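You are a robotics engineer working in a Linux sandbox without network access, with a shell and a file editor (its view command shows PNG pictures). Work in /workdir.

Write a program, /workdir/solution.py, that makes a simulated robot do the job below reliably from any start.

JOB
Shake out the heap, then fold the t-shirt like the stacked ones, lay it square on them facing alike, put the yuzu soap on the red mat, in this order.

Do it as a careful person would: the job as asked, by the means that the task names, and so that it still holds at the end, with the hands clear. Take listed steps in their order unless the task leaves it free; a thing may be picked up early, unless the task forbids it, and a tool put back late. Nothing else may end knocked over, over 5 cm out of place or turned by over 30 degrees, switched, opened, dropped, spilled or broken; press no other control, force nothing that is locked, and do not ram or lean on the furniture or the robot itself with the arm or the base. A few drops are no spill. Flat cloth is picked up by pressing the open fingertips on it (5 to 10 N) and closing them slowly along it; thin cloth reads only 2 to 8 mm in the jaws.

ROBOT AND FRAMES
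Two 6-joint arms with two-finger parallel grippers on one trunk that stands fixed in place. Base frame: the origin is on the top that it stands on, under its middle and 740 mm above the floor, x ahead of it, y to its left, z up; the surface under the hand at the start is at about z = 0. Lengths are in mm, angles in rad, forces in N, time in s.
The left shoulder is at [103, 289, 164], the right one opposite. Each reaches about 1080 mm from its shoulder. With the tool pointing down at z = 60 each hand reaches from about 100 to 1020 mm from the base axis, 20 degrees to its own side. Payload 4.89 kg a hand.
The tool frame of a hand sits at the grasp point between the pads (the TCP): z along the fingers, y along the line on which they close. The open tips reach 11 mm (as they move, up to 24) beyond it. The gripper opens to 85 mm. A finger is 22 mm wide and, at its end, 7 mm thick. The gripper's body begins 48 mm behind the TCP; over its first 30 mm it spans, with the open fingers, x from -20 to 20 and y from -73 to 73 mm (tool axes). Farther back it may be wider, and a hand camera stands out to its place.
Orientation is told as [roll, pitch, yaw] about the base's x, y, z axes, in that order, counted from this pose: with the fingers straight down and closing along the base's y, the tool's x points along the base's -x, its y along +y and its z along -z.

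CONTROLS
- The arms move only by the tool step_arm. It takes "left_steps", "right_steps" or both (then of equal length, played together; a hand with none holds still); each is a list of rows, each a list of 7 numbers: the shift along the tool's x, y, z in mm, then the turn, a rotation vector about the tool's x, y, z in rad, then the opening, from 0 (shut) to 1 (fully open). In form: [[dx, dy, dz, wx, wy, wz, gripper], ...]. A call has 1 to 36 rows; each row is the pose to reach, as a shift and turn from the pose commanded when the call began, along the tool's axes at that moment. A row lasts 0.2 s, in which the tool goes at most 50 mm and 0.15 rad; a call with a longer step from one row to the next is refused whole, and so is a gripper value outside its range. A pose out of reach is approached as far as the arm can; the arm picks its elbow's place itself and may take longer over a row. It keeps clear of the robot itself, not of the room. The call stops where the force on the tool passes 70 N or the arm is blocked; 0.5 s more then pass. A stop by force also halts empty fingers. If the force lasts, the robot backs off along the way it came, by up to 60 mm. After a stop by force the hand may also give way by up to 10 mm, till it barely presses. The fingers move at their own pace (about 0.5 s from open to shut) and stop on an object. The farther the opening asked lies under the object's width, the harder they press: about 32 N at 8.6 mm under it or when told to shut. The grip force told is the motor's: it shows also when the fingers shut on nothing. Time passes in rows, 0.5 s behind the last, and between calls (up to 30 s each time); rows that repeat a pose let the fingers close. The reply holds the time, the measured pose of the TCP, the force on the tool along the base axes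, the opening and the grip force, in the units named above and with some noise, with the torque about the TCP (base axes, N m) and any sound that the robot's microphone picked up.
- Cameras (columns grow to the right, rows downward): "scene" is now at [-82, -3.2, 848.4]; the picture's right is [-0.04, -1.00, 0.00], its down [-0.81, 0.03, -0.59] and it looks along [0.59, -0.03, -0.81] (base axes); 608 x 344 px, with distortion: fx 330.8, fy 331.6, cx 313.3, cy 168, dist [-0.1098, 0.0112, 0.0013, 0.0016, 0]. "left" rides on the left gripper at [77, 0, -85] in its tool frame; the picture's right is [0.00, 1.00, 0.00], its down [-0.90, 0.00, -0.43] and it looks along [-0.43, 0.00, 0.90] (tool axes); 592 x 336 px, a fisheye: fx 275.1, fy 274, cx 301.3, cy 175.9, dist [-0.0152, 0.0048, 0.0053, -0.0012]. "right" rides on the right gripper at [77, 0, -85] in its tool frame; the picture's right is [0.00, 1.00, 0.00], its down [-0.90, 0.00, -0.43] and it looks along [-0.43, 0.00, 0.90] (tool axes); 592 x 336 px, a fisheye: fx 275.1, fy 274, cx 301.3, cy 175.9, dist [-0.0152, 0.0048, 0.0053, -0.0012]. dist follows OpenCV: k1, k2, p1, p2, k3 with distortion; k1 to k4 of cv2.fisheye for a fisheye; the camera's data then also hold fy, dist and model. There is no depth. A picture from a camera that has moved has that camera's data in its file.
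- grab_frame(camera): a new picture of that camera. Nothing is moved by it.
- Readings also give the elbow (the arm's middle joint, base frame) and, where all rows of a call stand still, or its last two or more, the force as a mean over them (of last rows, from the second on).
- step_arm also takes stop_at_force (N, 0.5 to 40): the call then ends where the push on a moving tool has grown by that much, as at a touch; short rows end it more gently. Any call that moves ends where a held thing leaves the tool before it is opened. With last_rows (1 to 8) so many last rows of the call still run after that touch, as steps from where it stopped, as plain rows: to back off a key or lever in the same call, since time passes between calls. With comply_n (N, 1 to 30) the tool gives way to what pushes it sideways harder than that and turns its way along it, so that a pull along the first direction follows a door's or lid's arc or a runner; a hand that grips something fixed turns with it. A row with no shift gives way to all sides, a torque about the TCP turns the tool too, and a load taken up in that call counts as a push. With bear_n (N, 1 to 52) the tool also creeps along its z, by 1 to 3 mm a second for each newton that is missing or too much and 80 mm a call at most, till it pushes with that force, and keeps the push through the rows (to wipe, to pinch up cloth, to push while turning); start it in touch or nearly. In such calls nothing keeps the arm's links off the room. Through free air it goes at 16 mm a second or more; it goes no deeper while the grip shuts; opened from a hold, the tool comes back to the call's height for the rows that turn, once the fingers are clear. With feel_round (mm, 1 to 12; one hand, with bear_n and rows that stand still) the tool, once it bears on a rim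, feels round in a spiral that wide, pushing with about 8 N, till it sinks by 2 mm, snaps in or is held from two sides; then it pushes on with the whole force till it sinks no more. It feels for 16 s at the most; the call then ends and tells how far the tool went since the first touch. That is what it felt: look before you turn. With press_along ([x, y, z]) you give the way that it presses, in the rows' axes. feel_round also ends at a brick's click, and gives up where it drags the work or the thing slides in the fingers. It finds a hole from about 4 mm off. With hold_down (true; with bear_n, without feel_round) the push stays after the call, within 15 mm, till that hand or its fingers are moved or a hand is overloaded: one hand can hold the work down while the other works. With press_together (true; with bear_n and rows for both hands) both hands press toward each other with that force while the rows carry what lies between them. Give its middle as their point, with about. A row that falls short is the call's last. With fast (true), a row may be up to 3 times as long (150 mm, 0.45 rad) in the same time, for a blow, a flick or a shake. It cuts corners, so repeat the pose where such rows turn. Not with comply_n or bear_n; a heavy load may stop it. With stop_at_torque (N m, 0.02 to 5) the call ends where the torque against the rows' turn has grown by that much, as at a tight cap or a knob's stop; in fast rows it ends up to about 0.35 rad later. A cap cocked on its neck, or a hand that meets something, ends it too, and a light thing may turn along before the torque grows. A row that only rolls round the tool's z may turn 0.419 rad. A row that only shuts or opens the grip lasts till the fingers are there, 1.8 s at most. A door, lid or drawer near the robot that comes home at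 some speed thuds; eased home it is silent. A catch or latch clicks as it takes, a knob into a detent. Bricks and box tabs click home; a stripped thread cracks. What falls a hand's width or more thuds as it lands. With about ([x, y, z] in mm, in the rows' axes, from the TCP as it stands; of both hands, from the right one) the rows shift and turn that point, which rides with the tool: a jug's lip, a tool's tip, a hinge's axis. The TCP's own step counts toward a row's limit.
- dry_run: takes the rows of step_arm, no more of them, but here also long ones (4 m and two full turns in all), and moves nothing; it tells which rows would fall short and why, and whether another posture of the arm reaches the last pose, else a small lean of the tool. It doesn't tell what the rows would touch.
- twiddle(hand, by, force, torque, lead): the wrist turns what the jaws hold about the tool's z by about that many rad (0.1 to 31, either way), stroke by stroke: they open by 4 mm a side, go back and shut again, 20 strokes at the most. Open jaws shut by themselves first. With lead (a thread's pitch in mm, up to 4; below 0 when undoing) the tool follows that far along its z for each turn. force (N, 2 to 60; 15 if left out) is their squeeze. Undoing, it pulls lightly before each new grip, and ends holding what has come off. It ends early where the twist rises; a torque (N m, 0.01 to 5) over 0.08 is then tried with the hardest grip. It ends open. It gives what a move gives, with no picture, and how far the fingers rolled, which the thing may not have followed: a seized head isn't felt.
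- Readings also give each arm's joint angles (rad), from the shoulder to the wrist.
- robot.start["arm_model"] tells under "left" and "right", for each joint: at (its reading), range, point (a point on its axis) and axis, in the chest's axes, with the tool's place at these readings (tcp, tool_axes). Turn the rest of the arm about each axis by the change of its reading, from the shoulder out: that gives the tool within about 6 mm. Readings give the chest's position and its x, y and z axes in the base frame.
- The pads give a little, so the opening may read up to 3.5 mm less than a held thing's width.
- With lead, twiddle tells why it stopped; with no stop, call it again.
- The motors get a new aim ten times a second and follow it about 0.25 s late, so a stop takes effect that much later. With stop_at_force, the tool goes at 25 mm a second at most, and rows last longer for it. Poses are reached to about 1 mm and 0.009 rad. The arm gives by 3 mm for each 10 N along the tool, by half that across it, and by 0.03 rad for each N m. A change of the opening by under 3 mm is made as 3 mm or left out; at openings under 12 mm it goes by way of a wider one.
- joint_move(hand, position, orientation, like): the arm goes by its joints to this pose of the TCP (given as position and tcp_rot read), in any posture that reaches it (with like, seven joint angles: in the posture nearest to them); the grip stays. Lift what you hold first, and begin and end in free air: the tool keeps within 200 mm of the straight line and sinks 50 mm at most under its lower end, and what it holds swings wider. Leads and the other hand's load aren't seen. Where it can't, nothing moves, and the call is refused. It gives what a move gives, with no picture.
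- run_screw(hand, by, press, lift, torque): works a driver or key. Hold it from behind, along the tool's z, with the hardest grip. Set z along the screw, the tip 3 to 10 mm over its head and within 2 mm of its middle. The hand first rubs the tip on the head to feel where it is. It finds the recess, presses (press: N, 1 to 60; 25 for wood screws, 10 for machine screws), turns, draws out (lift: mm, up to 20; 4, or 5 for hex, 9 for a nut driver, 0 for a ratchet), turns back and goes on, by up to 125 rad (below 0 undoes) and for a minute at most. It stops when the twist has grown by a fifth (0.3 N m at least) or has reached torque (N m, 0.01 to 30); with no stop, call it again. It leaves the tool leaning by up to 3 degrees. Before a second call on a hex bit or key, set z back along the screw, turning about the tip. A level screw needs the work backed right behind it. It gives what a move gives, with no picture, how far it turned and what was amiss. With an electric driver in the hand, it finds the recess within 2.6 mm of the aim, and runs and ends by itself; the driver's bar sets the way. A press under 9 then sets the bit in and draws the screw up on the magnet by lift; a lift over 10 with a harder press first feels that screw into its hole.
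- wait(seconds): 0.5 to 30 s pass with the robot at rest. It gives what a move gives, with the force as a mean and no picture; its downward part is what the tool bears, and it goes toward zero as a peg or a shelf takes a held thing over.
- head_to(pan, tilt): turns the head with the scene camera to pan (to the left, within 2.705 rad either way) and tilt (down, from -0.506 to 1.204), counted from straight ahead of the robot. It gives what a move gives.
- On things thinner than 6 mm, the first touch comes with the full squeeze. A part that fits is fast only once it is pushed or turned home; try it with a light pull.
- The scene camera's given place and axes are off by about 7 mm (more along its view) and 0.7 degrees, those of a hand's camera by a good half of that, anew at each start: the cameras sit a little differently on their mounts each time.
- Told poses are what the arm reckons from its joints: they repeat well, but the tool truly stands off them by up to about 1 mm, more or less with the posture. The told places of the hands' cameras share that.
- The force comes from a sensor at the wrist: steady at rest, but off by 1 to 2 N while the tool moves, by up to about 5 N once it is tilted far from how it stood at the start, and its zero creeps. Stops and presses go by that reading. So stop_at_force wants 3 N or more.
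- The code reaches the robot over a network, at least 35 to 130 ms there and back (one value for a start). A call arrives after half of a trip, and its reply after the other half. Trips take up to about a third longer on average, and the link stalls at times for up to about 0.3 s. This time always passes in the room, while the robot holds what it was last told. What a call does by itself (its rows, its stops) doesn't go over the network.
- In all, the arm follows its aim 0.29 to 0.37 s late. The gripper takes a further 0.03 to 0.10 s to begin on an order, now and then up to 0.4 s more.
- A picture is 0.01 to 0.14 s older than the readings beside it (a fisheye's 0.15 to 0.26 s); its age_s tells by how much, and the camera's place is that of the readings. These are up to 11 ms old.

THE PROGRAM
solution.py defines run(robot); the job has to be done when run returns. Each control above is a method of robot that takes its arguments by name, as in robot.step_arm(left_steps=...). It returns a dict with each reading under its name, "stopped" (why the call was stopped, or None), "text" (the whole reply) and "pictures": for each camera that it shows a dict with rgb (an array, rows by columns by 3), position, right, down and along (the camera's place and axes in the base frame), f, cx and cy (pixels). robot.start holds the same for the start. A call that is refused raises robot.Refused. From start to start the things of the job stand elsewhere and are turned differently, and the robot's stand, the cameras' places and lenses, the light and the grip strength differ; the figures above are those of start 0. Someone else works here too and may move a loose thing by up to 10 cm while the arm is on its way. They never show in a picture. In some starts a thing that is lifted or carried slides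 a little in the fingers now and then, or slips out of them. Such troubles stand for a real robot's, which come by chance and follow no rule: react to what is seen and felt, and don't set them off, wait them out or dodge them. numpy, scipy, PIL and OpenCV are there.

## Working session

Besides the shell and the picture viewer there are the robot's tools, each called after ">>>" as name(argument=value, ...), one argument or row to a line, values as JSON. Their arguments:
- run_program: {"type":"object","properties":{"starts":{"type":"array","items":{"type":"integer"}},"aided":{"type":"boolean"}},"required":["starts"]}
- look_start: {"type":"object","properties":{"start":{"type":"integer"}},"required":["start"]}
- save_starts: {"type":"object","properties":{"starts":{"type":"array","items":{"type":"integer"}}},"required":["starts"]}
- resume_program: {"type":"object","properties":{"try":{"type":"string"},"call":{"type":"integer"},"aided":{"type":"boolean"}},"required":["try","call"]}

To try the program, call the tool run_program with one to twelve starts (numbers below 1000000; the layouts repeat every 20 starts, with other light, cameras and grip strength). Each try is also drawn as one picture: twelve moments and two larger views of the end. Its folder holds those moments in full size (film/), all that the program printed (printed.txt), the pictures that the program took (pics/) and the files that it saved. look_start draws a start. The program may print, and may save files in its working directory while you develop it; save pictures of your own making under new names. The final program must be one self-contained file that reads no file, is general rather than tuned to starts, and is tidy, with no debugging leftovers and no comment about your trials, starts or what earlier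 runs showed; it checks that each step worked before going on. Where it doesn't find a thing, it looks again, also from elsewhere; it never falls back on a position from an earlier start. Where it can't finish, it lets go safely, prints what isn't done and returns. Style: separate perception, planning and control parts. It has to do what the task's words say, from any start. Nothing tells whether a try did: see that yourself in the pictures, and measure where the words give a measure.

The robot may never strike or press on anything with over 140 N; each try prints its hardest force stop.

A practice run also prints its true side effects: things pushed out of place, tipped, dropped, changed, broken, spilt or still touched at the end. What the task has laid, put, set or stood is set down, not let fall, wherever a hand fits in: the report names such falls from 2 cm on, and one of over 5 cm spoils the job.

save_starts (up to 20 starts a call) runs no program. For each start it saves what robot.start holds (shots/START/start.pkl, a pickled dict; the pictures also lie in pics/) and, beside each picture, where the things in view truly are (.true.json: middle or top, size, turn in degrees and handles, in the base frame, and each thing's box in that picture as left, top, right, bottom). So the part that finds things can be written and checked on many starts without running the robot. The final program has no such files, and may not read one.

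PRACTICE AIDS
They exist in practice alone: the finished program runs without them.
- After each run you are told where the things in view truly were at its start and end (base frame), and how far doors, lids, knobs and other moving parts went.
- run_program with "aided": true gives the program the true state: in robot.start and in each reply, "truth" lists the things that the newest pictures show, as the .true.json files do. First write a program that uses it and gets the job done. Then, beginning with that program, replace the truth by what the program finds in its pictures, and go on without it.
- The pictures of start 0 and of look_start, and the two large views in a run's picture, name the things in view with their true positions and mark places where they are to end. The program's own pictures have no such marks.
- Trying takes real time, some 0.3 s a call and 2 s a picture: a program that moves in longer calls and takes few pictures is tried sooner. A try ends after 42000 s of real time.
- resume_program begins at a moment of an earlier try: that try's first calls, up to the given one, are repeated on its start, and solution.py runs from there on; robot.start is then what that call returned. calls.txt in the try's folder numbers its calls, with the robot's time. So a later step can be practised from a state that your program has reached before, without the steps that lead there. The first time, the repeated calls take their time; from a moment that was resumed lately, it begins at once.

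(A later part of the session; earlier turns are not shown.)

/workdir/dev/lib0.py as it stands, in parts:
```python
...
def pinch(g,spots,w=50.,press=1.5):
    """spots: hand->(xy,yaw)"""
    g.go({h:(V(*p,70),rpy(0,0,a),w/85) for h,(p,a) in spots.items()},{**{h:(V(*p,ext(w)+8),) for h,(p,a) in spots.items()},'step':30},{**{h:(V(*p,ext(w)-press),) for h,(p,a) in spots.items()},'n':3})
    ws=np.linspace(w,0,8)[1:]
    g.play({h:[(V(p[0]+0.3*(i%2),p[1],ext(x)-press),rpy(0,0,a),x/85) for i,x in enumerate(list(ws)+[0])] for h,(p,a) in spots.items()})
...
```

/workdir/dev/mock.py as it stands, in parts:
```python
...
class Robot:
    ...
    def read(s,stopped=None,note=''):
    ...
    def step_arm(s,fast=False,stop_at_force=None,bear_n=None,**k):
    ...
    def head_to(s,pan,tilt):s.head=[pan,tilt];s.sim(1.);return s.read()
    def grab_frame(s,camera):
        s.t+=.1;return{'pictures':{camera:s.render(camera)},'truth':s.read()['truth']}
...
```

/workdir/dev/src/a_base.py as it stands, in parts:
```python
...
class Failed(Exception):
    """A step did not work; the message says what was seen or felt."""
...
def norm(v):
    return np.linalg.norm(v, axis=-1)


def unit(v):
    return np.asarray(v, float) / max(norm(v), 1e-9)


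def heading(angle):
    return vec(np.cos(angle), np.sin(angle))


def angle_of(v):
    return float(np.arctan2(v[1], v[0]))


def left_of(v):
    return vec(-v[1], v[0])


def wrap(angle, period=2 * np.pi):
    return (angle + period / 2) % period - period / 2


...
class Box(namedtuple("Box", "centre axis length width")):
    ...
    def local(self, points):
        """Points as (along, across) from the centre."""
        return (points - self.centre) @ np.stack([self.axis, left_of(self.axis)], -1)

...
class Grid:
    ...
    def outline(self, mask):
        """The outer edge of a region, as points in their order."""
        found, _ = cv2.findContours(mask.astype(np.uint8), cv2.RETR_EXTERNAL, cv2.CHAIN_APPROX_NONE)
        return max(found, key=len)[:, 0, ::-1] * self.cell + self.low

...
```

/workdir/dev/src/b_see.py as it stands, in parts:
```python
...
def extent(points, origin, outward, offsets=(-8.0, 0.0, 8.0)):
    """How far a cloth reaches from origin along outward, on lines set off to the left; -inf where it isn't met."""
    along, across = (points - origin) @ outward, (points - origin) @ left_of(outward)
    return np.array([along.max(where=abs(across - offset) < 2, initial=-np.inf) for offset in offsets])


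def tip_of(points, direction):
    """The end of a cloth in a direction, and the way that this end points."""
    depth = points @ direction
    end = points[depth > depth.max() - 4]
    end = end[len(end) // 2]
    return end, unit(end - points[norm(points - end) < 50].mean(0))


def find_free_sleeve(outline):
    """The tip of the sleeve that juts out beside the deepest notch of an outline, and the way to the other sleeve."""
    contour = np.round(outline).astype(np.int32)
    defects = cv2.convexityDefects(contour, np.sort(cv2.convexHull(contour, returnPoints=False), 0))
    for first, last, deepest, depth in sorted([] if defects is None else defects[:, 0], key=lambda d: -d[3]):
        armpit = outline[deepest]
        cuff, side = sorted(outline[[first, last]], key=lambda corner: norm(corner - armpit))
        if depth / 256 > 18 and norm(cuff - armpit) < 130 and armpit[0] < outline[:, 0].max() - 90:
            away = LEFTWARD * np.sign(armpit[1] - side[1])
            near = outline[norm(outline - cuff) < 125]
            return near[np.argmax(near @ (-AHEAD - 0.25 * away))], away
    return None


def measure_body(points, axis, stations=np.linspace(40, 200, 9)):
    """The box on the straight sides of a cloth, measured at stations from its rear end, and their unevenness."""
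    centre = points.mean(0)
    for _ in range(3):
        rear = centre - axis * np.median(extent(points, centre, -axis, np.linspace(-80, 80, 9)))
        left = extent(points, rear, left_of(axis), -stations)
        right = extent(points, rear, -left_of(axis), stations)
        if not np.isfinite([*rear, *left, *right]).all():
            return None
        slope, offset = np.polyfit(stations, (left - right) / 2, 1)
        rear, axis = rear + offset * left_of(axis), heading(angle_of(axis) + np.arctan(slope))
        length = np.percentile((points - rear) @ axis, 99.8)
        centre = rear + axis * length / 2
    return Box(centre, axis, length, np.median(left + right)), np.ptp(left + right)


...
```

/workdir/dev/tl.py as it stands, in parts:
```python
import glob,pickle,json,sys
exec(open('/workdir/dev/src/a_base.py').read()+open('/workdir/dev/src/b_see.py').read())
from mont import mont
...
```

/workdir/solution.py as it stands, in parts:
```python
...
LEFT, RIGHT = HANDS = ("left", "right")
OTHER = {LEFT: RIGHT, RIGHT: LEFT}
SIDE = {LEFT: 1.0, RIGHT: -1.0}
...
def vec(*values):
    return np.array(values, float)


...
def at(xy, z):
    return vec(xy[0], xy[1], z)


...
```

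View /workdir/dev/a.png

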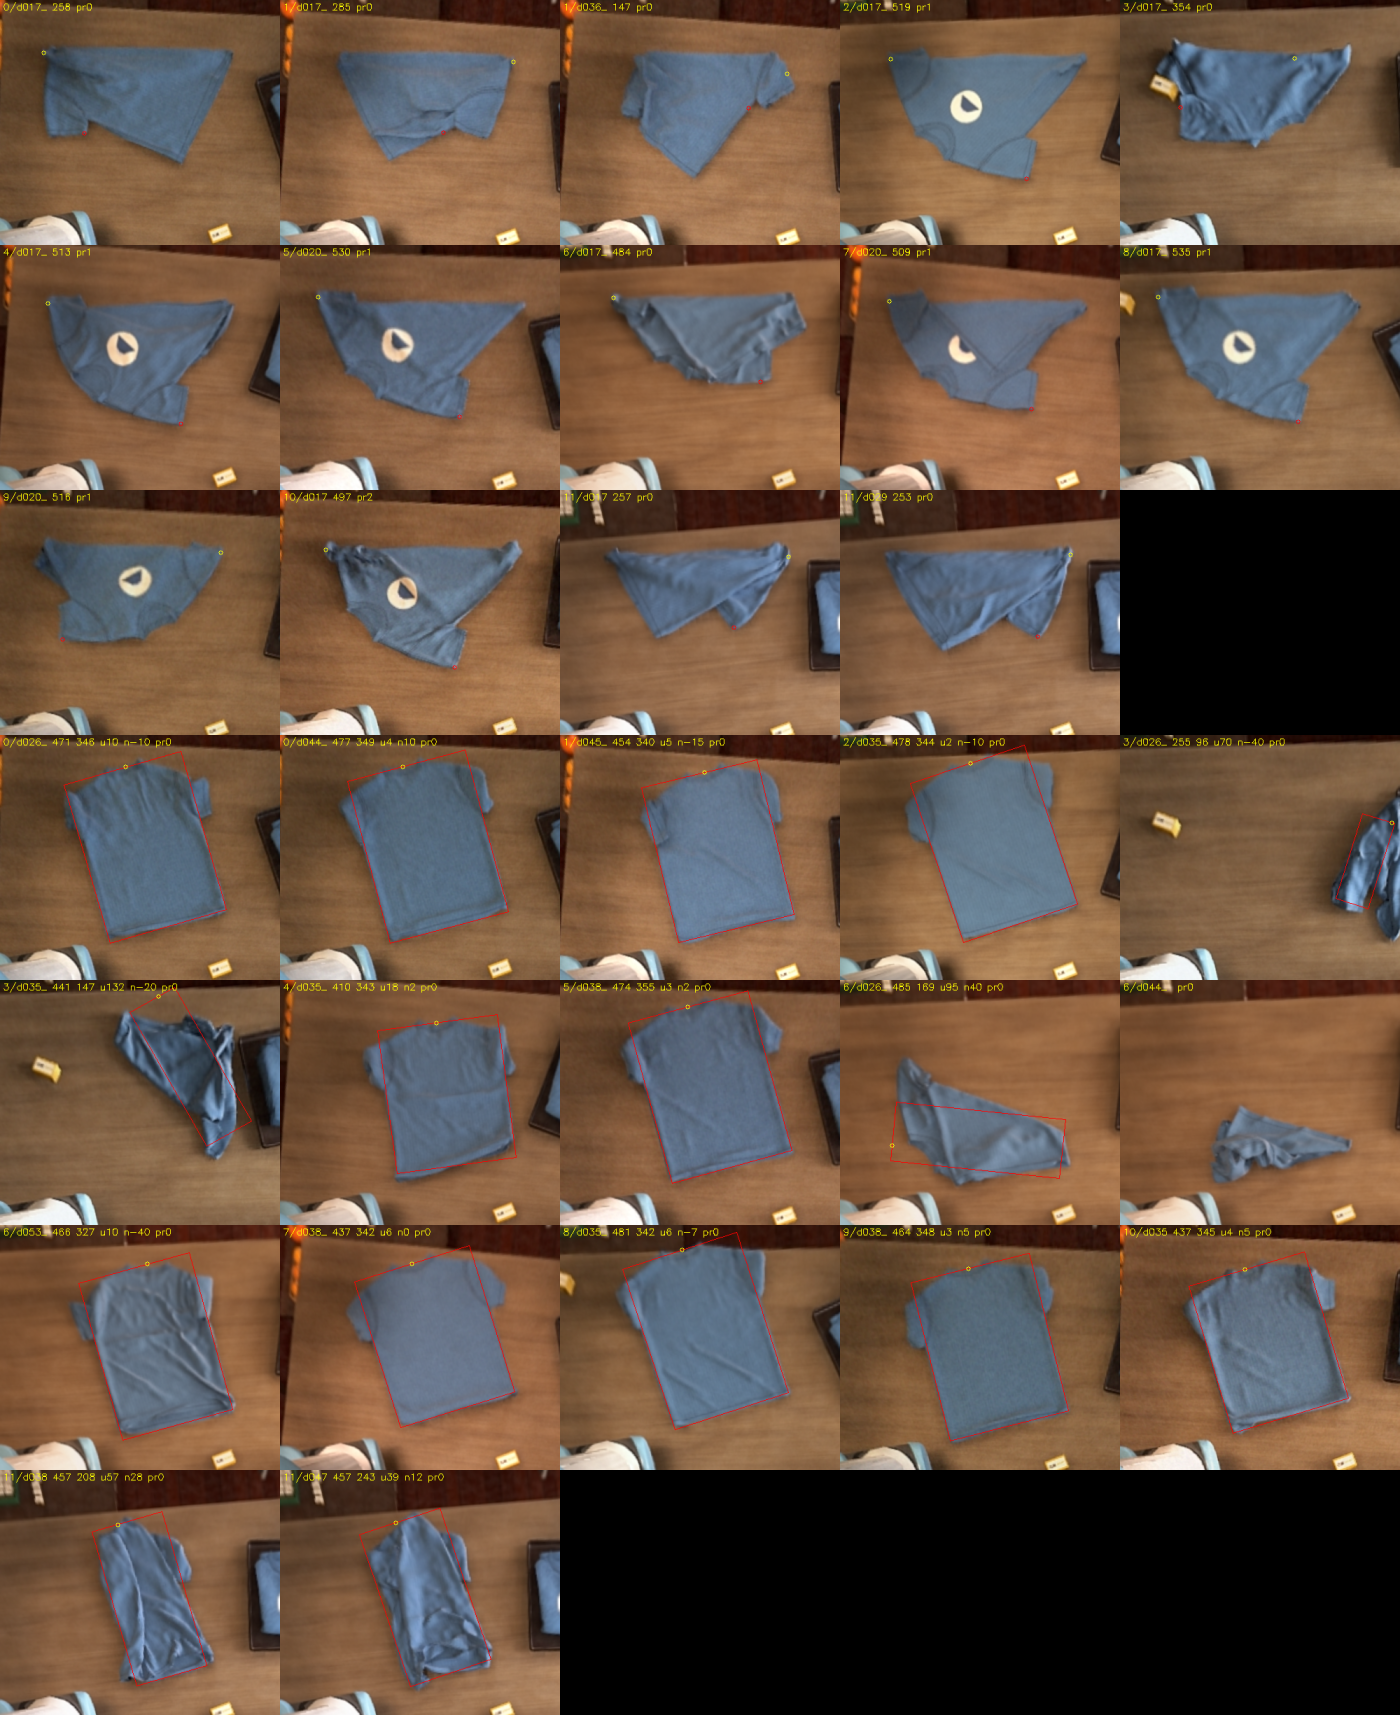

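```bash
cd /workdir/dev
python3 - <<'EOF'
s=open('src/b_see.py').read()
a=s.index('def find_free_sleeve');b=s.index('def measure_body')
s=s[:a]+'''def find_free_sleeve(outline):
    """The tip of the sleeve that juts out beside the deepest notch of an outline, and the way to the other sleeve."""
    contour = np.round(outline).astype(np.int32)
    notches = cv2.convexityDefects(contour, np.sort(cv2.convexHull(contour, returnPoints=False), 0))
    for first, last, deepest, depth in sorted([] if notches is None else notches[:, 0], key=lambda notch: -notch[3]):
        armpit = outline[deepest]
        (cuff, way), (side, _) = sorted(((first, -1), (last, 1)), key=lambda end: norm(outline[end[0]] - armpit))
        if depth / 256 > 18 and norm(outline[cuff] - armpit) < 130 and armpit[0] < outline[:, 0].max() - 90:
            onward = np.roll(outline, -cuff, 0)[::way][1:]
            onward = onward[:np.argmax(norm(onward - onward[0]) > 150)]
            bulge = abs((onward - onward[0]) @ left_of(unit(onward[-1] - onward[0])))
            tip = onward[bulge.argmax() if bulge.max() > 25 else 0]
            return tip, LEFTWARD * np.sign(armpit[1] - outline[side][1])
    return None


'''+s[b:]
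open('src/b_see.py','w').write(s)
EOF
cat > src/c_plan.py <<'EOF'
# ---------------------------------------------------------------- planning

Goal = namedtuple("Goal", "tip yaw lean opening", defaults=(None,) * 4)
Goal.__doc__ = """A hand's pose. tip lies between the fingertips, as high as the lower one. At yaw 0 the jaws close
along y. lean is the way and the angle by which the tips are swung out. What is None stays as it is."""
Leg = namedtuple("Leg", "goals pace rows", defaults=(45.0, 1))
Leg.__doc__ = """A straight way to a goal for each hand named, at pace mm a row and in at least so many rows."""
Pinch = namedtuple("Pinch", "anchor outward sideways inset")
Pinch.__doc__ = """One finger presses on the anchor, inset from the cloth's edge; the other sweeps in from outward.
At a corner, sideways points to its second edge."""

CREEP, SLOW, STEADY, BRISK, QUICK = 12.0, 25.0, 45.0, 70.0, 110.0
UPRIGHT = vec(0, 0)
PINCH_OPENING = 46.0
INSET, CORNER_MARGIN = 27.0, 16.0
HOVER_Z = 90.0
LAYING_LEAN = 0.45

OUT_OF_VIEW = {LEFT: Goal(vec(400, 340, 400), 0.0, UPRIGHT, 30.0), RIGHT: Goal(vec(400, -130, 400), 0.0, UPRIGHT, 30.0)}
ASIDE = {LEFT: Goal(vec(380, 610, 280), 0.0, UPRIGHT), RIGHT: Goal(vec(380, -330, 280), 0.0, UPRIGHT)}
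HANGING_PLACE = vec(430, 110)
SOAP_REST = Box(vec(170, -200), heading(-0.9), 0.0, 0.0)


def rest(rows=2):
    return Leg({}, rows=rows)


def closing_yaw(hand, way):
    """The yaw at which the jaws close along a way, with the hand's camera turned from the other hand."""
    middle = -SIDE[hand] * np.pi / 4
    return middle + wrap(angle_of(way) - np.pi / 2 - middle, np.pi)


def tip_pinch(points, direction):
    end, outward = tip_of(points, direction)
    return Pinch(end - 31 * outward, outward, None, 31.0)


def corner_pinch(points, outward, sideways, inset=INSET, aim=None):
    """A pinch across the edge toward outward, at its corner toward sideways."""
    corner = points[np.argmax(points @ (outward + sideways if aim is None else aim))]
    guess = Pinch(corner - inset * outward - CORNER_MARGIN * sideways, outward, sideways, inset)
    return refit(guess, points) or guess


def refit(pinch, points):
    """The pinch where these points of the cloth put it; None if they show no such edge near it."""
    near = points[norm(points - pinch.anchor) < 75]
    if len(near) < 100:
        return None
    if pinch.sideways is None:
        return tip_pinch(near, pinch.outward)
    anchor = pinch.anchor
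    for way, gap in 2 * ((pinch.sideways, CORNER_MARGIN), (pinch.outward, pinch.inset)):
        reach = np.median(extent(near, anchor - 30 * way, way)) - 30
        anchor = anchor + way * (reach - gap if np.isfinite(reach) else 0)
    return pinch._replace(anchor=anchor) if norm(anchor - pinch.anchor) < 40 else None


def share_out(pinches, left_way=LEFTWARD):
    """Two pinches by hand: the left one takes that which lies farther along left_way."""
    return dict(zip(HANDS, sorted(pinches, key=lambda pinch: -pinch.anchor @ left_way)))


def over_pinches(pinches, z, opening=PINCH_OPENING):
    return {hand: Goal(at(pinch.anchor + pinch.outward * (opening / 2 + 1), z), closing_yaw(hand, pinch.outward),
                       UPRIGHT, opening) for hand, pinch in pinches.items()}


def closing_legs(pinches, z):
    """The jaws close while the finger on the anchor stays in its place."""
    return [Leg(over_pinches(pinches, z, opening)) for opening in np.linspace(PINCH_OPENING, 0, 8)[1:]]


def shifted(goals, by, opening=None):
    return {hand: Goal(goal.tip + by, opening=opening) for hand, goal in goals.items()}


def shaking_legs(goals):
    return [Leg(shifted(goals, vec(swing, 0, -0.7 * abs(swing))), QUICK) for swing in (50, -50, 50, 0)]


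def trailing_legs(hand, holds):
    """One hand lifts the shirt clear, shakes it and draws it out on the table; the other lets go and makes room."""
    other, side = OTHER[hand], SIDE[hand]
    top = {hand: Goal(vec(430, 100 - 240 * side, 690), 0.0, vec(0, -1.1 * side))}
    end = vec(430, 420, 120) if hand == LEFT else vec(430, -160, 170)
    return [Leg({hand: Goal(at(holds, 120)), other: Goal(opening=40.0)}, BRISK, 2),
            Leg({hand: Goal(at((holds + top[hand].tip[:2]) / 2, 400), 0.0, vec(0, -0.6 * side)), other: ASIDE[other]}, BRISK),
            Leg(top, BRISK), *shaking_legs(top), rest(1),
            Leg({hand: Goal(end, lean=vec(0, -0.5 * side)), other: OUT_OF_VIEW[other]}, 60.0), rest(1)]


class Span(namedtuple("Span", "width twists")):
    """Both hands on one edge: how far apart they are, and each one's yaw against the way that they face."""

    @classmethod
    def of(cls, goals):
        across = (goals[LEFT].tip - goals[RIGHT].tip)[:2]
        facing = angle_of(-left_of(across))
        return cls(norm(across), {hand: goals[hand].yaw - facing for hand in HANDS})

    def goals(self, middle, z, forward=AHEAD, lean=0.0):
        """The hands side by side, their tips swung back by lean."""
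        return {hand: Goal(at(middle + SIDE[hand] * self.width / 2 * left_of(forward), z),
                           angle_of(forward) + self.twists[hand], -lean * forward) for hand in HANDS}


def laying_legs(span, length, end, forward, floor=0.0, drag=30.0):
    """A cloth that hangs by length is laid forward, and dragged a little so that it ends taut."""
    return [Leg(span.goals(end - (length + drag) * forward, floor + length + 12, forward, 0.3), 55.0), rest(3),
            Leg(span.goals(end - 0.6 * drag * forward, floor + 22, forward, LAYING_LEAN), 40.0),
            Leg(span._replace(width=span.width - 4).goals(end, floor + 11, forward, LAYING_LEAN), CREEP)]


def turning_legs(span, length):
    """A hanging cloth is turned by a quarter and put down, so that the held edge lies ahead, free to be taken anew."""
    middle, forward = vec(455, 170), -LEFTWARD
    return [Leg(span.goals(middle, length + 25, heading(-np.pi / 4)), BRISK),
            Leg(span.goals(middle, length + 25, forward), BRISK),
            Leg(span.goals(middle - 10 * forward, 240, forward, 0.2), BRISK),
            Leg(span.goals(middle + 195 * forward, 22, forward, LAYING_LEAN)),
            Leg(span._replace(width=span.width - 4).goals(middle + 215 * forward, 11, forward, LAYING_LEAN), CREEP)]


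def leaving_legs(goals, forward):
    """The jaws open and draw off forward, so that the edge slides from them and falls flat."""
    return [Leg(shifted(goals, at(10 * forward, 0), 30.0), rows=2),
            Leg(shifted(goals, at(45 * forward, LEAVING_RISE)), 18.0),
            Leg({hand: Goal(goal.tip + at(35 * forward, 110), lean=UPRIGHT) for hand, goal in goals.items()}, BRISK)]


LEAVING_RISE = 14.0


def folding_legs(goals, radii, inward, z, rise):
    """Each hand swings inward over a fold line that lies its radius away, and comes down at height z."""
    steps = 8 if max(radii.values()) < 150 else 12
    return [Leg({hand: Goal(at(goal.tip[:2] + inward * radii[hand] * (1 - np.cos(np.pi * share)),
                               3 + (z - 3) * share + rise * radii[hand] * np.sin(np.pi * share)),
                            lean=-inward * LAYING_LEAN * share) for hand, goal in goals.items()})
            for share in np.arange(1, steps + 1) / steps]


def lifting_legs(span, middle, forward, length):
    """A folded shirt is drawn up by one end without dragging the other."""
    return [Leg(span.goals(middle + forward * length * share, 5 + length * share ** 0.8, -forward if LIFT_BACK else forward), 35.0)
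            for share in (0.1, 0.4, 0.7, 1.0)]


LIFT_BACK = True


def soap_route(stack, mat):
    """Places between the soap's rest and the mat, on a way that keeps it from over the stack."""
    before = -stack.length / 2 - 55
    return [stack.point(before, stack.width / 2), stack.point(before, stack.local(mat.centre)[1]), mat.centre]


EOF
cat > src/d_control.py <<'EOF'
# ----------------------------------------------------------------- control

FULL_OPENING, FINGER_WIDTH, FINGER_THICKNESS = 85.0, 22.0, 7.0
TCP_TO_WRIST = 242.0
NEAREST, FARTHEST, ARM_LENGTH, ARM_OFFSET, WRIST_OFFSET = 262.0, 905.0, 785.0, 127.0, 100.0
YAW_RANGE = 2.95
ROW_SHIFT, ROW_TURN, FAST_FACTOR, MOST_ROWS = 49.0, 0.145, 3.0, 36


def tool_axes(yaw=0.0, lean=UPRIGHT):
    upright = Rotation.from_euler("z", yaw).as_matrix() @ np.diag([-1.0, 1.0, -1.0])
    return Rotation.from_rotvec([lean[1], -lean[0], 0.0]).as_matrix() @ upright


def tip_reach(opening):
    """How far the fingertips reach beyond the TCP at this opening."""
    return np.sqrt(57.15 ** 2 - (opening / 2 - 5) ** 2) - 33.0


def tcp_pose(goal):
    axes = tool_axes(goal.yaw, goal.lean)
    drop = abs(axes[2, 0]) * FINGER_WIDTH / 2 + abs(axes[2, 1]) * (goal.opening / 2 + FINGER_THICKNESS)
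    return goal.tip + vec(0, 0, drop) - tip_reach(goal.opening) * axes[:, 2], axes


def within_reach(goal, foot, side):
    """The goal with the least change of lean and yaw that lets the arm on this foot get there."""
    def wrists(leans):
        angles = norm(leans)[:, None]
        along = np.hstack([leans * np.sinc(angles / np.pi), -np.cos(angles)])
        return goal.tip - (TCP_TO_WRIST + tip_reach(goal.opening)) * along - foot

    def excess(leans):
        wrist = wrists(leans)
        farthest = np.hypot(WRIST_OFFSET + np.sqrt(np.maximum(ARM_LENGTH ** 2 - wrist[:, 2] ** 2, 0)), ARM_OFFSET)
        radius = norm(wrist[:, :2])
        return radius - np.clip(radius, NEAREST, np.minimum(farthest, FARTHEST))

    helpful = unit(goal.tip[:2] - foot[:2]) * np.sign(excess(goal.lean[None])[0])
    leans = goal.lean * np.linspace(1, 0 if goal.lean @ helpful < 0 else 1, 40)[:, None]
    pitch = heading(goal.yaw)    # leaning this way keeps both fingertips level
    way = unit(0.8 * pitch * (pitch @ helpful) + 0.2 * helpful)
    leans = np.vstack([leans, leans[-1] + way * np.linspace(0, 0.9, 90)[:, None]])
    lean = leans[np.argmin(abs(excess(leans)))]
    wrist = wrists(lean[None])[0, :2]
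    swing = angle_of(wrist) + side * np.arcsin(min(ARM_OFFSET / norm(wrist), 1))
    return goal._replace(lean=lean, yaw=np.clip(goal.yaw, swing - YAW_RANGE, swing + YAW_RANGE))


class Arms:
    """Moves both hands along legs and keeps the newest readings."""

    def __init__(self, robot):
        self.robot = robot
        self.reading = robot.start
        self.feet = {hand: self.links(hand)[1] for hand in HANDS}
        self.sent = {hand: self._measured(hand) for hand in HANDS}
        self.aim = {}
        for hand, (position, axes) in self.sent.items():
            opening = min(self.opening(hand), FULL_OPENING)
            self.aim[hand] = Goal(position + tip_reach(opening) * axes[:, 2], angle_of(-axes[:2, 0]), UPRIGHT, opening)

    def time(self):
        return self.reading["time_s"]

    def opening(self, hand):
        return float(self.reading[hand + "_gripper_width"])

    def links(self, hand):
        """Points along an arm, from its foot to the TCP, as a chain of straight links."""
        model = self.robot.start["arm_model"][hand]
        turn, shift = np.eye(3), vec(*self.reading["chest position"])
        points = []
        for point, axis, zero, now in zip(model["point"], model["axis"], model["at"], self.reading[hand + "_joint angles"]):
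            points.append(turn @ point + shift)
            step = Rotation.from_rotvec(turn @ axis * (now - zero)).as_matrix()
            turn, shift = step @ turn, step @ (shift - points[-1]) + points[-1]
        foot, shoulder, _, elbow, wrist, knuckle, _ = points
        inward = shoulder - foot
        position, axes = self._measured(hand)
        return [at(foot, 0), foot, foot + 1.15 * inward, shoulder, elbow + inward, elbow, wrist, knuckle,
                position - TCP_TO_WRIST * axes[:, 2], position]

    def picture(self, camera):
        return self.robot.grab_frame(camera=camera)["pictures"][camera]

    def turn_head(self, pan, tilt):
        self.reading = self.robot.head_to(pan=pan, tilt=tilt)

    def move(self, *legs, **options):
        """Follows the legs. Tells whether a touch that was asked for ended them; any other stop is a failure."""
        fast = max(leg.pace for leg in legs) > STEADY
        path = self._path(legs, FAST_FACTOR if fast else 1.0)
        if fast:
            options["fast"] = True
        for indices in np.array_split(np.arange(len(path)), -(-len(path) // MOST_ROWS)):
            rows = path[indices[0]:indices[-1] + 1]
            self.reading = self.robot.step_arm(**self._steps(rows), **options)
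            stopped = self.reading["stopped"]
            missed = max([self._update_aim(hand, rows, "bear_n" in options) for hand in rows[0]])
            if stopped and "stop_at_force" in options and "as was asked" in stopped:
                return True
            if stopped or missed > 25:
                raise Failed(stopped or "a hand did not get where it was sent")
        return False

    def _measured(self, hand):
        turn = Rotation.from_euler("xyz", self.reading[hand + "_tcp_rot"]).as_matrix()
        return vec(*self.reading[hand + "_position"]), turn @ tool_axes()

    def _row(self, hand, start, end, share):
        goal = Goal(*(a + share * (b - a) for a, b in zip(start, end)))
        return goal, tcp_pose(within_reach(goal, self.feet[hand], SIDE[hand]))

    def _path(self, legs, factor):
        """For each row, the goal and the TCP's pose of each hand that the legs name."""
        hands = [hand for hand in HANDS if any(hand in leg.goals for leg in legs)] or HANDS
        path = [{hand: (self.aim[hand], self.sent[hand]) for hand in hands}]
        for leg in legs:
            start = {hand: path[-1][hand][0] for hand in hands}
            end = {hand: Goal(*(old if new is None else new for old, new in zip(goal, leg.goals.get(hand, Goal()))))
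                   for hand, goal in start.items()}
            need = max(max(norm(end[h].tip - start[h].tip),
                           330 * np.hypot(end[h].yaw - start[h].yaw, norm(end[h].lean - start[h].lean))) for h in hands)
            count = max(leg.rows, int(np.ceil(need / leg.pace)))
            for share in np.arange(1, count + 1) / count:
                path += self._bridge(path[-1], {h: self._row(h, start[h], end[h], share) for h in hands}, factor)
        return path[1:]

    @staticmethod
    def _bridge(before, after, factor):
        """The row after, led in by as many rows as the limits on a row's step ask for."""
        steps = {hand: (position - before[hand][1][0], Rotation.from_matrix(before[hand][1][1].T @ axes).as_rotvec())
                 for hand, (_, (position, axes)) in after.items()}
        need = max(max(norm(shift) / ROW_SHIFT, norm(turn) / ROW_TURN) for shift, turn in steps.values())
        count = int(need / factor) + 1
        return [{hand: (after[hand][0], (before[hand][1][0] + share * shift,
                                         before[hand][1][1] @ Rotation.from_rotvec(share * turn).as_matrix()))
                 for hand, (shift, turn) in steps.items()} for share in np.arange(1, count + 1) / count]

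    def _steps(self, rows):
        steps = {}
        for hand in rows[0]:
            origin, frame = self.sent[hand]
            steps[hand + "_steps"] = [
                [*(frame.T @ (position - origin)).tolist(), *Rotation.from_matrix(frame.T @ axes).as_rotvec().tolist(),
                 float(np.clip(goal.opening / FULL_OPENING, 0, 1))] for goal, (position, axes) in (row[hand] for row in rows)]
        return steps

    def _update_aim(self, hand, rows, crept):
        """Notes where the hand now stands commanded, and tells by how much it missed its last row."""
        measured = self._measured(hand)
        goal, pose = rows[-1][hand]
        missed = norm(measured[0] - pose[0])
        if self.reading["stopped"]:
            goal, pose = min((row[hand] for row in rows), key=lambda row: norm(measured[0] - row[1][0]))
        cut_short = self.reading["stopped"] or missed > 25 or "short" in self.reading["text"].split("time_s")[0]
        at_ease = (len(rows) > 1 and norm(pose[0] - rows[-2][hand][1][0]) < 0.5
                   and norm(vec(*self.reading[hand + "_ft_force"])) < 3)
        if cut_short or crept:
            goal = goal._replace(tip=goal.tip + measured[0] - pose[0])
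        self.aim[hand], self.sent[hand] = goal, measured if cut_short or crept or at_ease else pose
        return missed


EOF
grep -h "stopped\|left the tool" ../runs/005_start*/log.txt | sed 's/.*w[0-9.]* //' | cut -c1-230 | sed 's/row [0-9]*/row N/' | sort | uniq -c; grep -h -i "sound\|short\|thud" ../runs/005_start*/log.txt | cut -c100-420 | head
```

```text
      9 1 (left hand): the force on the tool changed by as much as was asked; the c  []
      7 1 (right hand): the force on the tool changed by as much as was asked; the   []
      9 2 (left hand): the force on the tool changed by as much as was asked; the c  []
     10 2 (right hand): the force on the tool changed by as much as was asked; the   []
      1 3 (left hand): the force on the tool changed by as much as was asked; the c  []
      4 3 (right hand): the force on the tool changed by as much as was asked; the   []
      1 th  []
      2 the   []
["left hand out of reach, approached as far as the arm can: row 24 (row 24: the arm would meet the robot's body; short by 16.0 mm and 0.0 rad)"]
 ["left hand out of reach, approached as far as the arm can: row 23 (row 23: the arm would meet the robot's body; short by 6.0 mm and 0.0 rad)"]
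"right hand out of reach, approached as far as the arm can: row 14 (row 14: the arm would meet the robot's body; short by 12.0 mm and 0.0 rad)"]
["right hand out of reach, approached as far as the arm can: row 1 (row 1: the arm would meet the robot's body; short by 5.0 mm and 0.0 rad)"]

3   ["left hand out of reach, approached as far as the arm can: row 23 (row 23: the arm would meet the robot's body; short by 16.0 mm and 0.017 rad)"]
.9   ["right hand out of reach, approached as far as the arm can: row 11 (row 11: the arm would meet the robot's body; short by 9.0 mm and 0.017 rad)"]
3.1   ["right hand out of reach, approached as far as the arm can: row 1 (row 1: the arm would meet the robot's body; short by 16.0 mm and 0.0 rad)"]
 ["left hand out of reach, approached as far as the arm can: row 23 (row 23: the arm would meet the robot's body; short by 4.0 mm and 0.0 rad)"]
 ["left hand out of reach, approached as far as the arm can: row 23 (row 23: the arm would meet the robot's body; short by 22.0 mm and 0.017 rad)"]
```

```bash
cd /workdir/dev; cat src/a_base.py src/b_see.py
```

```text
"""Shakes out a heaped t-shirt, folds it like the stacked ones, lays it on them and puts the soap on the mat.

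The parts are geometry, perception (pictures to measures), planning (measures to hand paths),
control (hand paths to robot calls) and the job, which strings them together and checks each step.
Lengths are in mm, angles in rad, and places in the base frame.
"""
from collections import namedtuple

import cv2
import numpy as np
from scipy import ndimage
from scipy.spatial.transform import Rotation

LEFT, RIGHT = HANDS = ("left", "right")
OTHER = {LEFT: RIGHT, RIGHT: LEFT}
SIDE = {LEFT: 1.0, RIGHT: -1.0}


class Failed(Exception):
    """A step did not work; the message says what was seen or felt."""


# ---------------------------------------------------------------- geometry

def vec(*values):
    return np.array(values, float)


def norm(v):
    return np.linalg.norm(v, axis=-1)


def unit(v):
    return np.asarray(v, float) / max(norm(v), 1e-9)


def heading(angle):
    return vec(np.cos(angle), np.sin(angle))


def angle_of(v):
    return float(np.arctan2(v[1], v[0]))


def left_of(v):
    return vec(-v[1], v[0])


def wrap(angle, period=2 * np.pi):
    return (angle + period / 2) % period - period / 2


def at(xy, z):
    return vec(xy[0], xy[1], z)


AHEAD, LEFTWARD = vec(1, 0), vec(0, 1)


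class Box(namedtuple("Box", "centre axis length width")):
    """A rectangle on the table; its length runs along the unit vector axis."""

    @classmethod
    def around(cls, points):
        """The smallest rectangle around the points, with the longer side as its length."""
        a, b, c, _ = cv2.boxPoints(cv2.minAreaRect(points.astype(np.float32))).astype(float)
        short, long = sorted((b - a, c - b), key=norm)
        return cls((a + c) / 2, unit(long), norm(long), norm(short))

    def point(self, along=0.0, across=0.0):
        return self.centre + along * self.axis + across * left_of(self.axis)

    def local(self, points):
        """Points as (along, across) from the centre."""
        return (points - self.centre) @ np.stack([self.axis, left_of(self.axis)], -1)

    def corners(self, margin=0.0):
        return np.array([self.point(i * (self.length / 2 + margin), j * (self.width / 2 + margin))
                         for i, j in ((1, 1), (-1, 1), (-1, -1), (1, -1))])


class Grid:
    """Square cells on the table; the array axes are the base's x and y."""

    def __init__(self, low, high, cell):
        self.low, self.cell = np.asarray(low, float), cell
        axes = [np.arange(a, b, cell) for a, b in zip(self.low, high)]
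        self.points = np.stack(np.meshgrid(*axes, indexing="ij"), -1)
        self.shape = self.points.shape[:2]

    def lifted(self, z):
        return np.dstack([self.points, np.full(self.shape, float(z))])

    def sample(self, image, points):
        index = (np.asarray(points, float) - self.low) / self.cell
        values = ndimage.map_coordinates(image.astype(np.float32), index.reshape(-1, 2).T, order=1, mode="nearest")
        return values.reshape(index.shape[:-1])

    def fill(self, polygon):
        mask = np.zeros(self.shape, np.uint8)
        index = (np.asarray(polygon) - self.low)[:, ::-1] / self.cell
        cv2.fillPoly(mask, [np.round(index * 8).astype(np.int32)], 1, shift=3)
        return mask > 0

    def hull(self, mask):
        return self.fill(cv2.convexHull(self.points[mask].astype(np.float32))[:, 0])

    def outline(self, mask):
        """The outer edge of a region, as points in their order."""
        found, _ = cv2.findContours(mask.astype(np.uint8), cv2.RETR_EXTERNAL, cv2.CHAIN_APPROX_NONE)
        return max(found, key=len)[:, 0, ::-1] * self.cell + self.low

    def area(self, mask):
        return float(mask.sum()) * self.cell ** 2

    def regions(self, mask, least):
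        """The connected parts of a mask that cover at least so many square mm, largest first."""
        labels, count = ndimage.label(mask)
        areas = np.bincount(labels.ravel(), minlength=count + 1)[1:] * self.cell ** 2
        return [labels == i + 1 for i in np.argsort(-areas) if areas[i] >= least]


def project(picture, points):
    """Pixels at which base-frame points show in a picture; far outside it where they can't."""
    offset = np.asarray(points, float) - picture["position"]
    x, y, z = (offset @ np.asarray(picture[axis]) for axis in ("right", "down", "along"))
    k = picture["dist"]
    if picture["model"] == "fisheye":
        radius = np.hypot(x, y) + 1e-9
        slant = np.arctan2(radius, z)
        scale = slant * np.polyval([k[3], k[2], k[1], k[0], 1.0], slant ** 2) / radius
        u, v, inside = x * scale, y * scale, slant < 1.0
    else:
        x, y = x / np.maximum(z, 1e-3), y / np.maximum(z, 1e-3)
        r2 = x * x + y * y
        scale = np.polyval([k[4], k[1], k[0], 1.0], r2)
        u = x * scale + 2 * k[2] * x * y + k[3] * (r2 + 2 * x * x)
        v = y * scale + 2 * k[3] * x * y + k[2] * (r2 + 2 * y * y)
        inside = r2 < 2.6
    pixels = np.stack([picture["cx"] + picture["f"] * u, picture["cy"] + picture["fy"] * v], -1)
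    return np.where(inside[..., None], pixels, -1000.0)


# -------------------------------------------------------------- perception

TABLE = Grid((-20, -800), (880, 700), 2.5)
CLOTH_Z, SOAP_Z, MAT_Z, TRAY_Z, STACK_Z = 4.0, 18.0, 6.0, 15.0, 33.0    # heights at which their outlines lie
FINGERS_SHOW_FROM = 0.08    # in a hand's picture, this many rad below the middle
LINK_RADIUS = 68.0


def hidden_by(arms, eye, points):
    """Which of the points the arms, given as chains of thick links, hide from the eye."""
    rays = points[::2, ::2] - eye
    rays /= norm(rays)[..., None]
    hidden = np.zeros(rays.shape[:2], bool)
    for chain in arms:
        for start, end in zip(chain, chain[1:]):
            for centre in np.linspace(start, end, 2 + int(norm(end - start) / 50)) - eye:
                hidden |= rays @ centre > np.sqrt(max(centre @ centre - LINK_RADIUS ** 2, 0))
    return np.kron(hidden, np.ones((2, 2), bool))[:points.shape[0], :points.shape[1]]


def colour_maps(rgb):
    """Blueness, greenness and lightness as logarithms, counted from the wood in the same picture."""
    red, green, blue = np.moveaxis(cv2.GaussianBlur(rgb.astype(np.float32), (0, 0), 0.6) + 6.0, -1, 0)
    maps = np.log(np.dstack([blue / red, green / red, red + green + blue]))
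    wood = (maps[..., 0] < -0.25) & (maps[..., 1] > -0.55) & (maps[..., 2] > np.percentile(maps[..., 2], 90) - 0.9)
    return maps - (np.median(maps[wood], 0) if wood.mean() > 0.02 else np.float32([-0.65, -0.31, 5.85]))


class View:
    """A picture resampled at one base-frame point for each cell of a grid."""

    def __init__(self, picture, grid, points, arms=()):
        self.grid = grid
        pixels = project(picture, points).astype(np.float32)
        rows, columns = picture["rgb"].shape[:2]
        self.seen = ((pixels > 1) & (pixels < (columns - 2, rows - 2))).all(-1)
        self.seen &= ~hidden_by(arms, np.asarray(picture["position"]), points)
        self.clear_of_fingers = (picture["model"] != "fisheye") | (
            pixels[..., 1] < picture["cy"] + FINGERS_SHOW_FROM * picture["fy"])
        maps = cv2.remap(colour_maps(picture["rgb"]), pixels[..., 0], pixels[..., 1], cv2.INTER_LINEAR)
        self.blue, self.green, self.light = np.moveaxis(maps, -1, 0)

    def parts(self, mask, least):
        """The regions of a mask without specks and holes, largest first."""
        clean = ndimage.binary_opening(mask & self.seen, iterations=2)
        return [ndimage.binary_fill_holes(region) for region in self.grid.regions(clean, least)]

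    def contrast(self, channel, span=110.0):
        """A colour map less its surroundings."""
        step = int(span / 11 / self.grid.cell)
        around = ndimage.median_filter(np.where(self.seen, channel, 0)[::step, ::step], 11)
        return channel - cv2.resize(around, channel.shape[::-1])

    def cloths(self, where=True):
        glare = (self.light > 0.4) & (self.blue < 0.85)
        dark = (self.light < -0.6) & (self.blue < 0.75)
        return self.parts((self.blue > 0.55) & ~glare & ~dark & self.clear_of_fingers & where, 2000)

    def prints(self, cloth):
        """The light patches on a cloth."""
        inside = ndimage.binary_erosion(self.grid.hull(cloth), iterations=2)
        pale = self.blue < np.median(self.blue[cloth]) - 0.3
        lighter = self.light > np.median(self.light[cloth]) + 0.3
        return self.parts(inside & lighter & pale & (self.blue > 0.15), 1000)


def find_table(view):
    """The cells of the table's top."""
    wood = (abs(view.blue) < 0.35) & (abs(view.green) < 0.2) & (view.light > -0.55)
    parts = view.parts(ndimage.binary_opening(wood, iterations=4), 200000)
    return view.grid.hull(parts[0]) if parts else None


def find_mat(view, where=True):
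    red = (view.green < -0.5) & (view.light > -0.55)
    boxes = [Box.around(view.grid.points[view.grid.hull(part)]) for part in view.parts(red & where, 4000)]
    return next((box for box in boxes if box.length < 170 and box.width > 60), None)


def find_soap(view, where=True):
    """The soap is a small box with yellow sides and a white label."""
    blue, green, light = map(view.contrast, (view.blue, view.green, view.light))
    yellow = (view.blue < -0.15) & (blue < -0.2) & (view.green > -0.2) & (light > -0.15)
    label = (view.blue < 0.7) & (view.green > -0.05) & (green > 0.07) & (light > 0.3)
    body = ndimage.binary_closing(yellow | label, iterations=2)
    for part in view.parts(body & where, 700):
        box = Box.around(view.grid.points[part])
        rim = ndimage.binary_dilation(part, iterations=2) & (blue < -0.12)
        if 42 < box.length < 105 and 20 < box.width < 75 and view.grid.area(rim) > 60:
            return box
    return None


def find_stack(view, near):
    """The folded shirt nearest to a place, with its axis toward the collar, and the middle of its print."""
    for cloth in sorted(view.cloths(), key=lambda part: norm(view.grid.points[part].mean(0) - near)):
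        box, prints = Box.around(view.grid.points[cloth]), view.prints(cloth)
        if prints and view.grid.area(cloth) > 0.8 * box.length * box.width > 25000:
            emblem = view.grid.points[view.grid.hull(prints[0])].mean(0)
            along, across = box.local(emblem)
            if abs(across) > abs(along):
                box = Box(box.centre, left_of(box.axis), box.width, box.length)
            return box._replace(axis=-np.sign(box.local(emblem)[0]) * box.axis), emblem
    return None


def find_tray(view, stack, mat, table):
    """The dark tray around the stack and the mat, squared to the stack."""
    dark = table & (view.light < -0.5) & (view.green > -0.3) & (view.blue > 0.08)
    under = view.grid.fill(stack.corners(15)) | view.grid.fill(mat.corners(20))
    part = next(part for part in view.parts(dark | under, 1) if (part & under).any())
    low, high = np.percentile(stack.local(view.grid.points[part]), (0.2, 99.8), axis=0)
    return Box(stack.point(*(low + high) / 2), stack.axis, *(high - low))


def extent(points, origin, outward, offsets=(-8.0, 0.0, 8.0)):
    """How far a cloth reaches from origin along outward, on lines set off to the left; -inf where it isn't met."""
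    along, across = (points - origin) @ outward, (points - origin) @ left_of(outward)
    return np.array([along.max(where=abs(across - offset) < 2, initial=-np.inf) for offset in offsets])


def tip_of(points, direction):
    """The end of a cloth in a direction, and the way that this end points."""
    depth = points @ direction
    end = points[depth > depth.max() - 4]
    end = end[len(end) // 2]
    return end, unit(end - points[norm(points - end) < 50].mean(0))


def find_free_sleeve(outline):
    """The tip of the sleeve that juts out beside the deepest notch of an outline, and the way to the other sleeve."""
    contour = np.round(outline).astype(np.int32)
    notches = cv2.convexityDefects(contour, np.sort(cv2.convexHull(contour, returnPoints=False), 0))
    for first, last, deepest, depth in sorted([] if notches is None else notches[:, 0], key=lambda notch: -notch[3]):
        armpit = outline[deepest]
        (cuff, way), (side, _) = sorted(((first, -1), (last, 1)), key=lambda end: norm(outline[end[0]] - armpit))
        if depth / 256 > 18 and norm(outline[cuff] - armpit) < 130 and armpit[0] < outline[:, 0].max() - 90:
            onward = np.roll(outline, -cuff, 0)[::way][1:]
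            onward = onward[:np.argmax(norm(onward - onward[0]) > 150)]
            bulge = abs((onward - onward[0]) @ left_of(unit(onward[-1] - onward[0])))
            tip = onward[bulge.argmax() if bulge.max() > 25 else 0]
            return tip, LEFTWARD * np.sign(armpit[1] - outline[side][1])
    return None


def measure_body(points, axis, stations=np.linspace(40, 200, 9)):
    """The box on the straight sides of a cloth, measured at stations from its rear end, and their unevenness."""
    centre = points.mean(0)
    for _ in range(3):
        rear = centre - axis * np.median(extent(points, centre, -axis, np.linspace(-80, 80, 9)))
        left = extent(points, rear, left_of(axis), -stations)
        right = extent(points, rear, -left_of(axis), stations)
        if not np.isfinite([*rear, *left, *right]).all():
            return None
        slope, offset = np.polyfit(stations, (left - right) / 2, 1)
        rear, axis = rear + offset * left_of(axis), heading(angle_of(axis) + np.arctan(slope))
        length = np.percentile((points - rear) @ axis, 99.8)
        centre = rear + axis * length / 2
    return Box(centre, axis, length, np.median(left + right)), np.ptp(left + right)


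def find_neck(points, body):
    """The middle of the notch between the two corners of the collar."""
    offsets = np.arange(-110.0, 111.0, 2.5)
    top = ndimage.gaussian_filter1d(np.maximum(extent(points, body.centre, body.axis, offsets), 0), 2)
    middles = offsets[abs(offsets) <= 40]
    notch = sum(weight * np.interp(middles + shift, offsets, top)
                for shift, weight in ((-58, 1), (-20, -1), (20, -1), (58, 1), (-90, -0.5), (90, -0.5)))
    return body.point(body.length / 2, middles[notch.argmax()])
```

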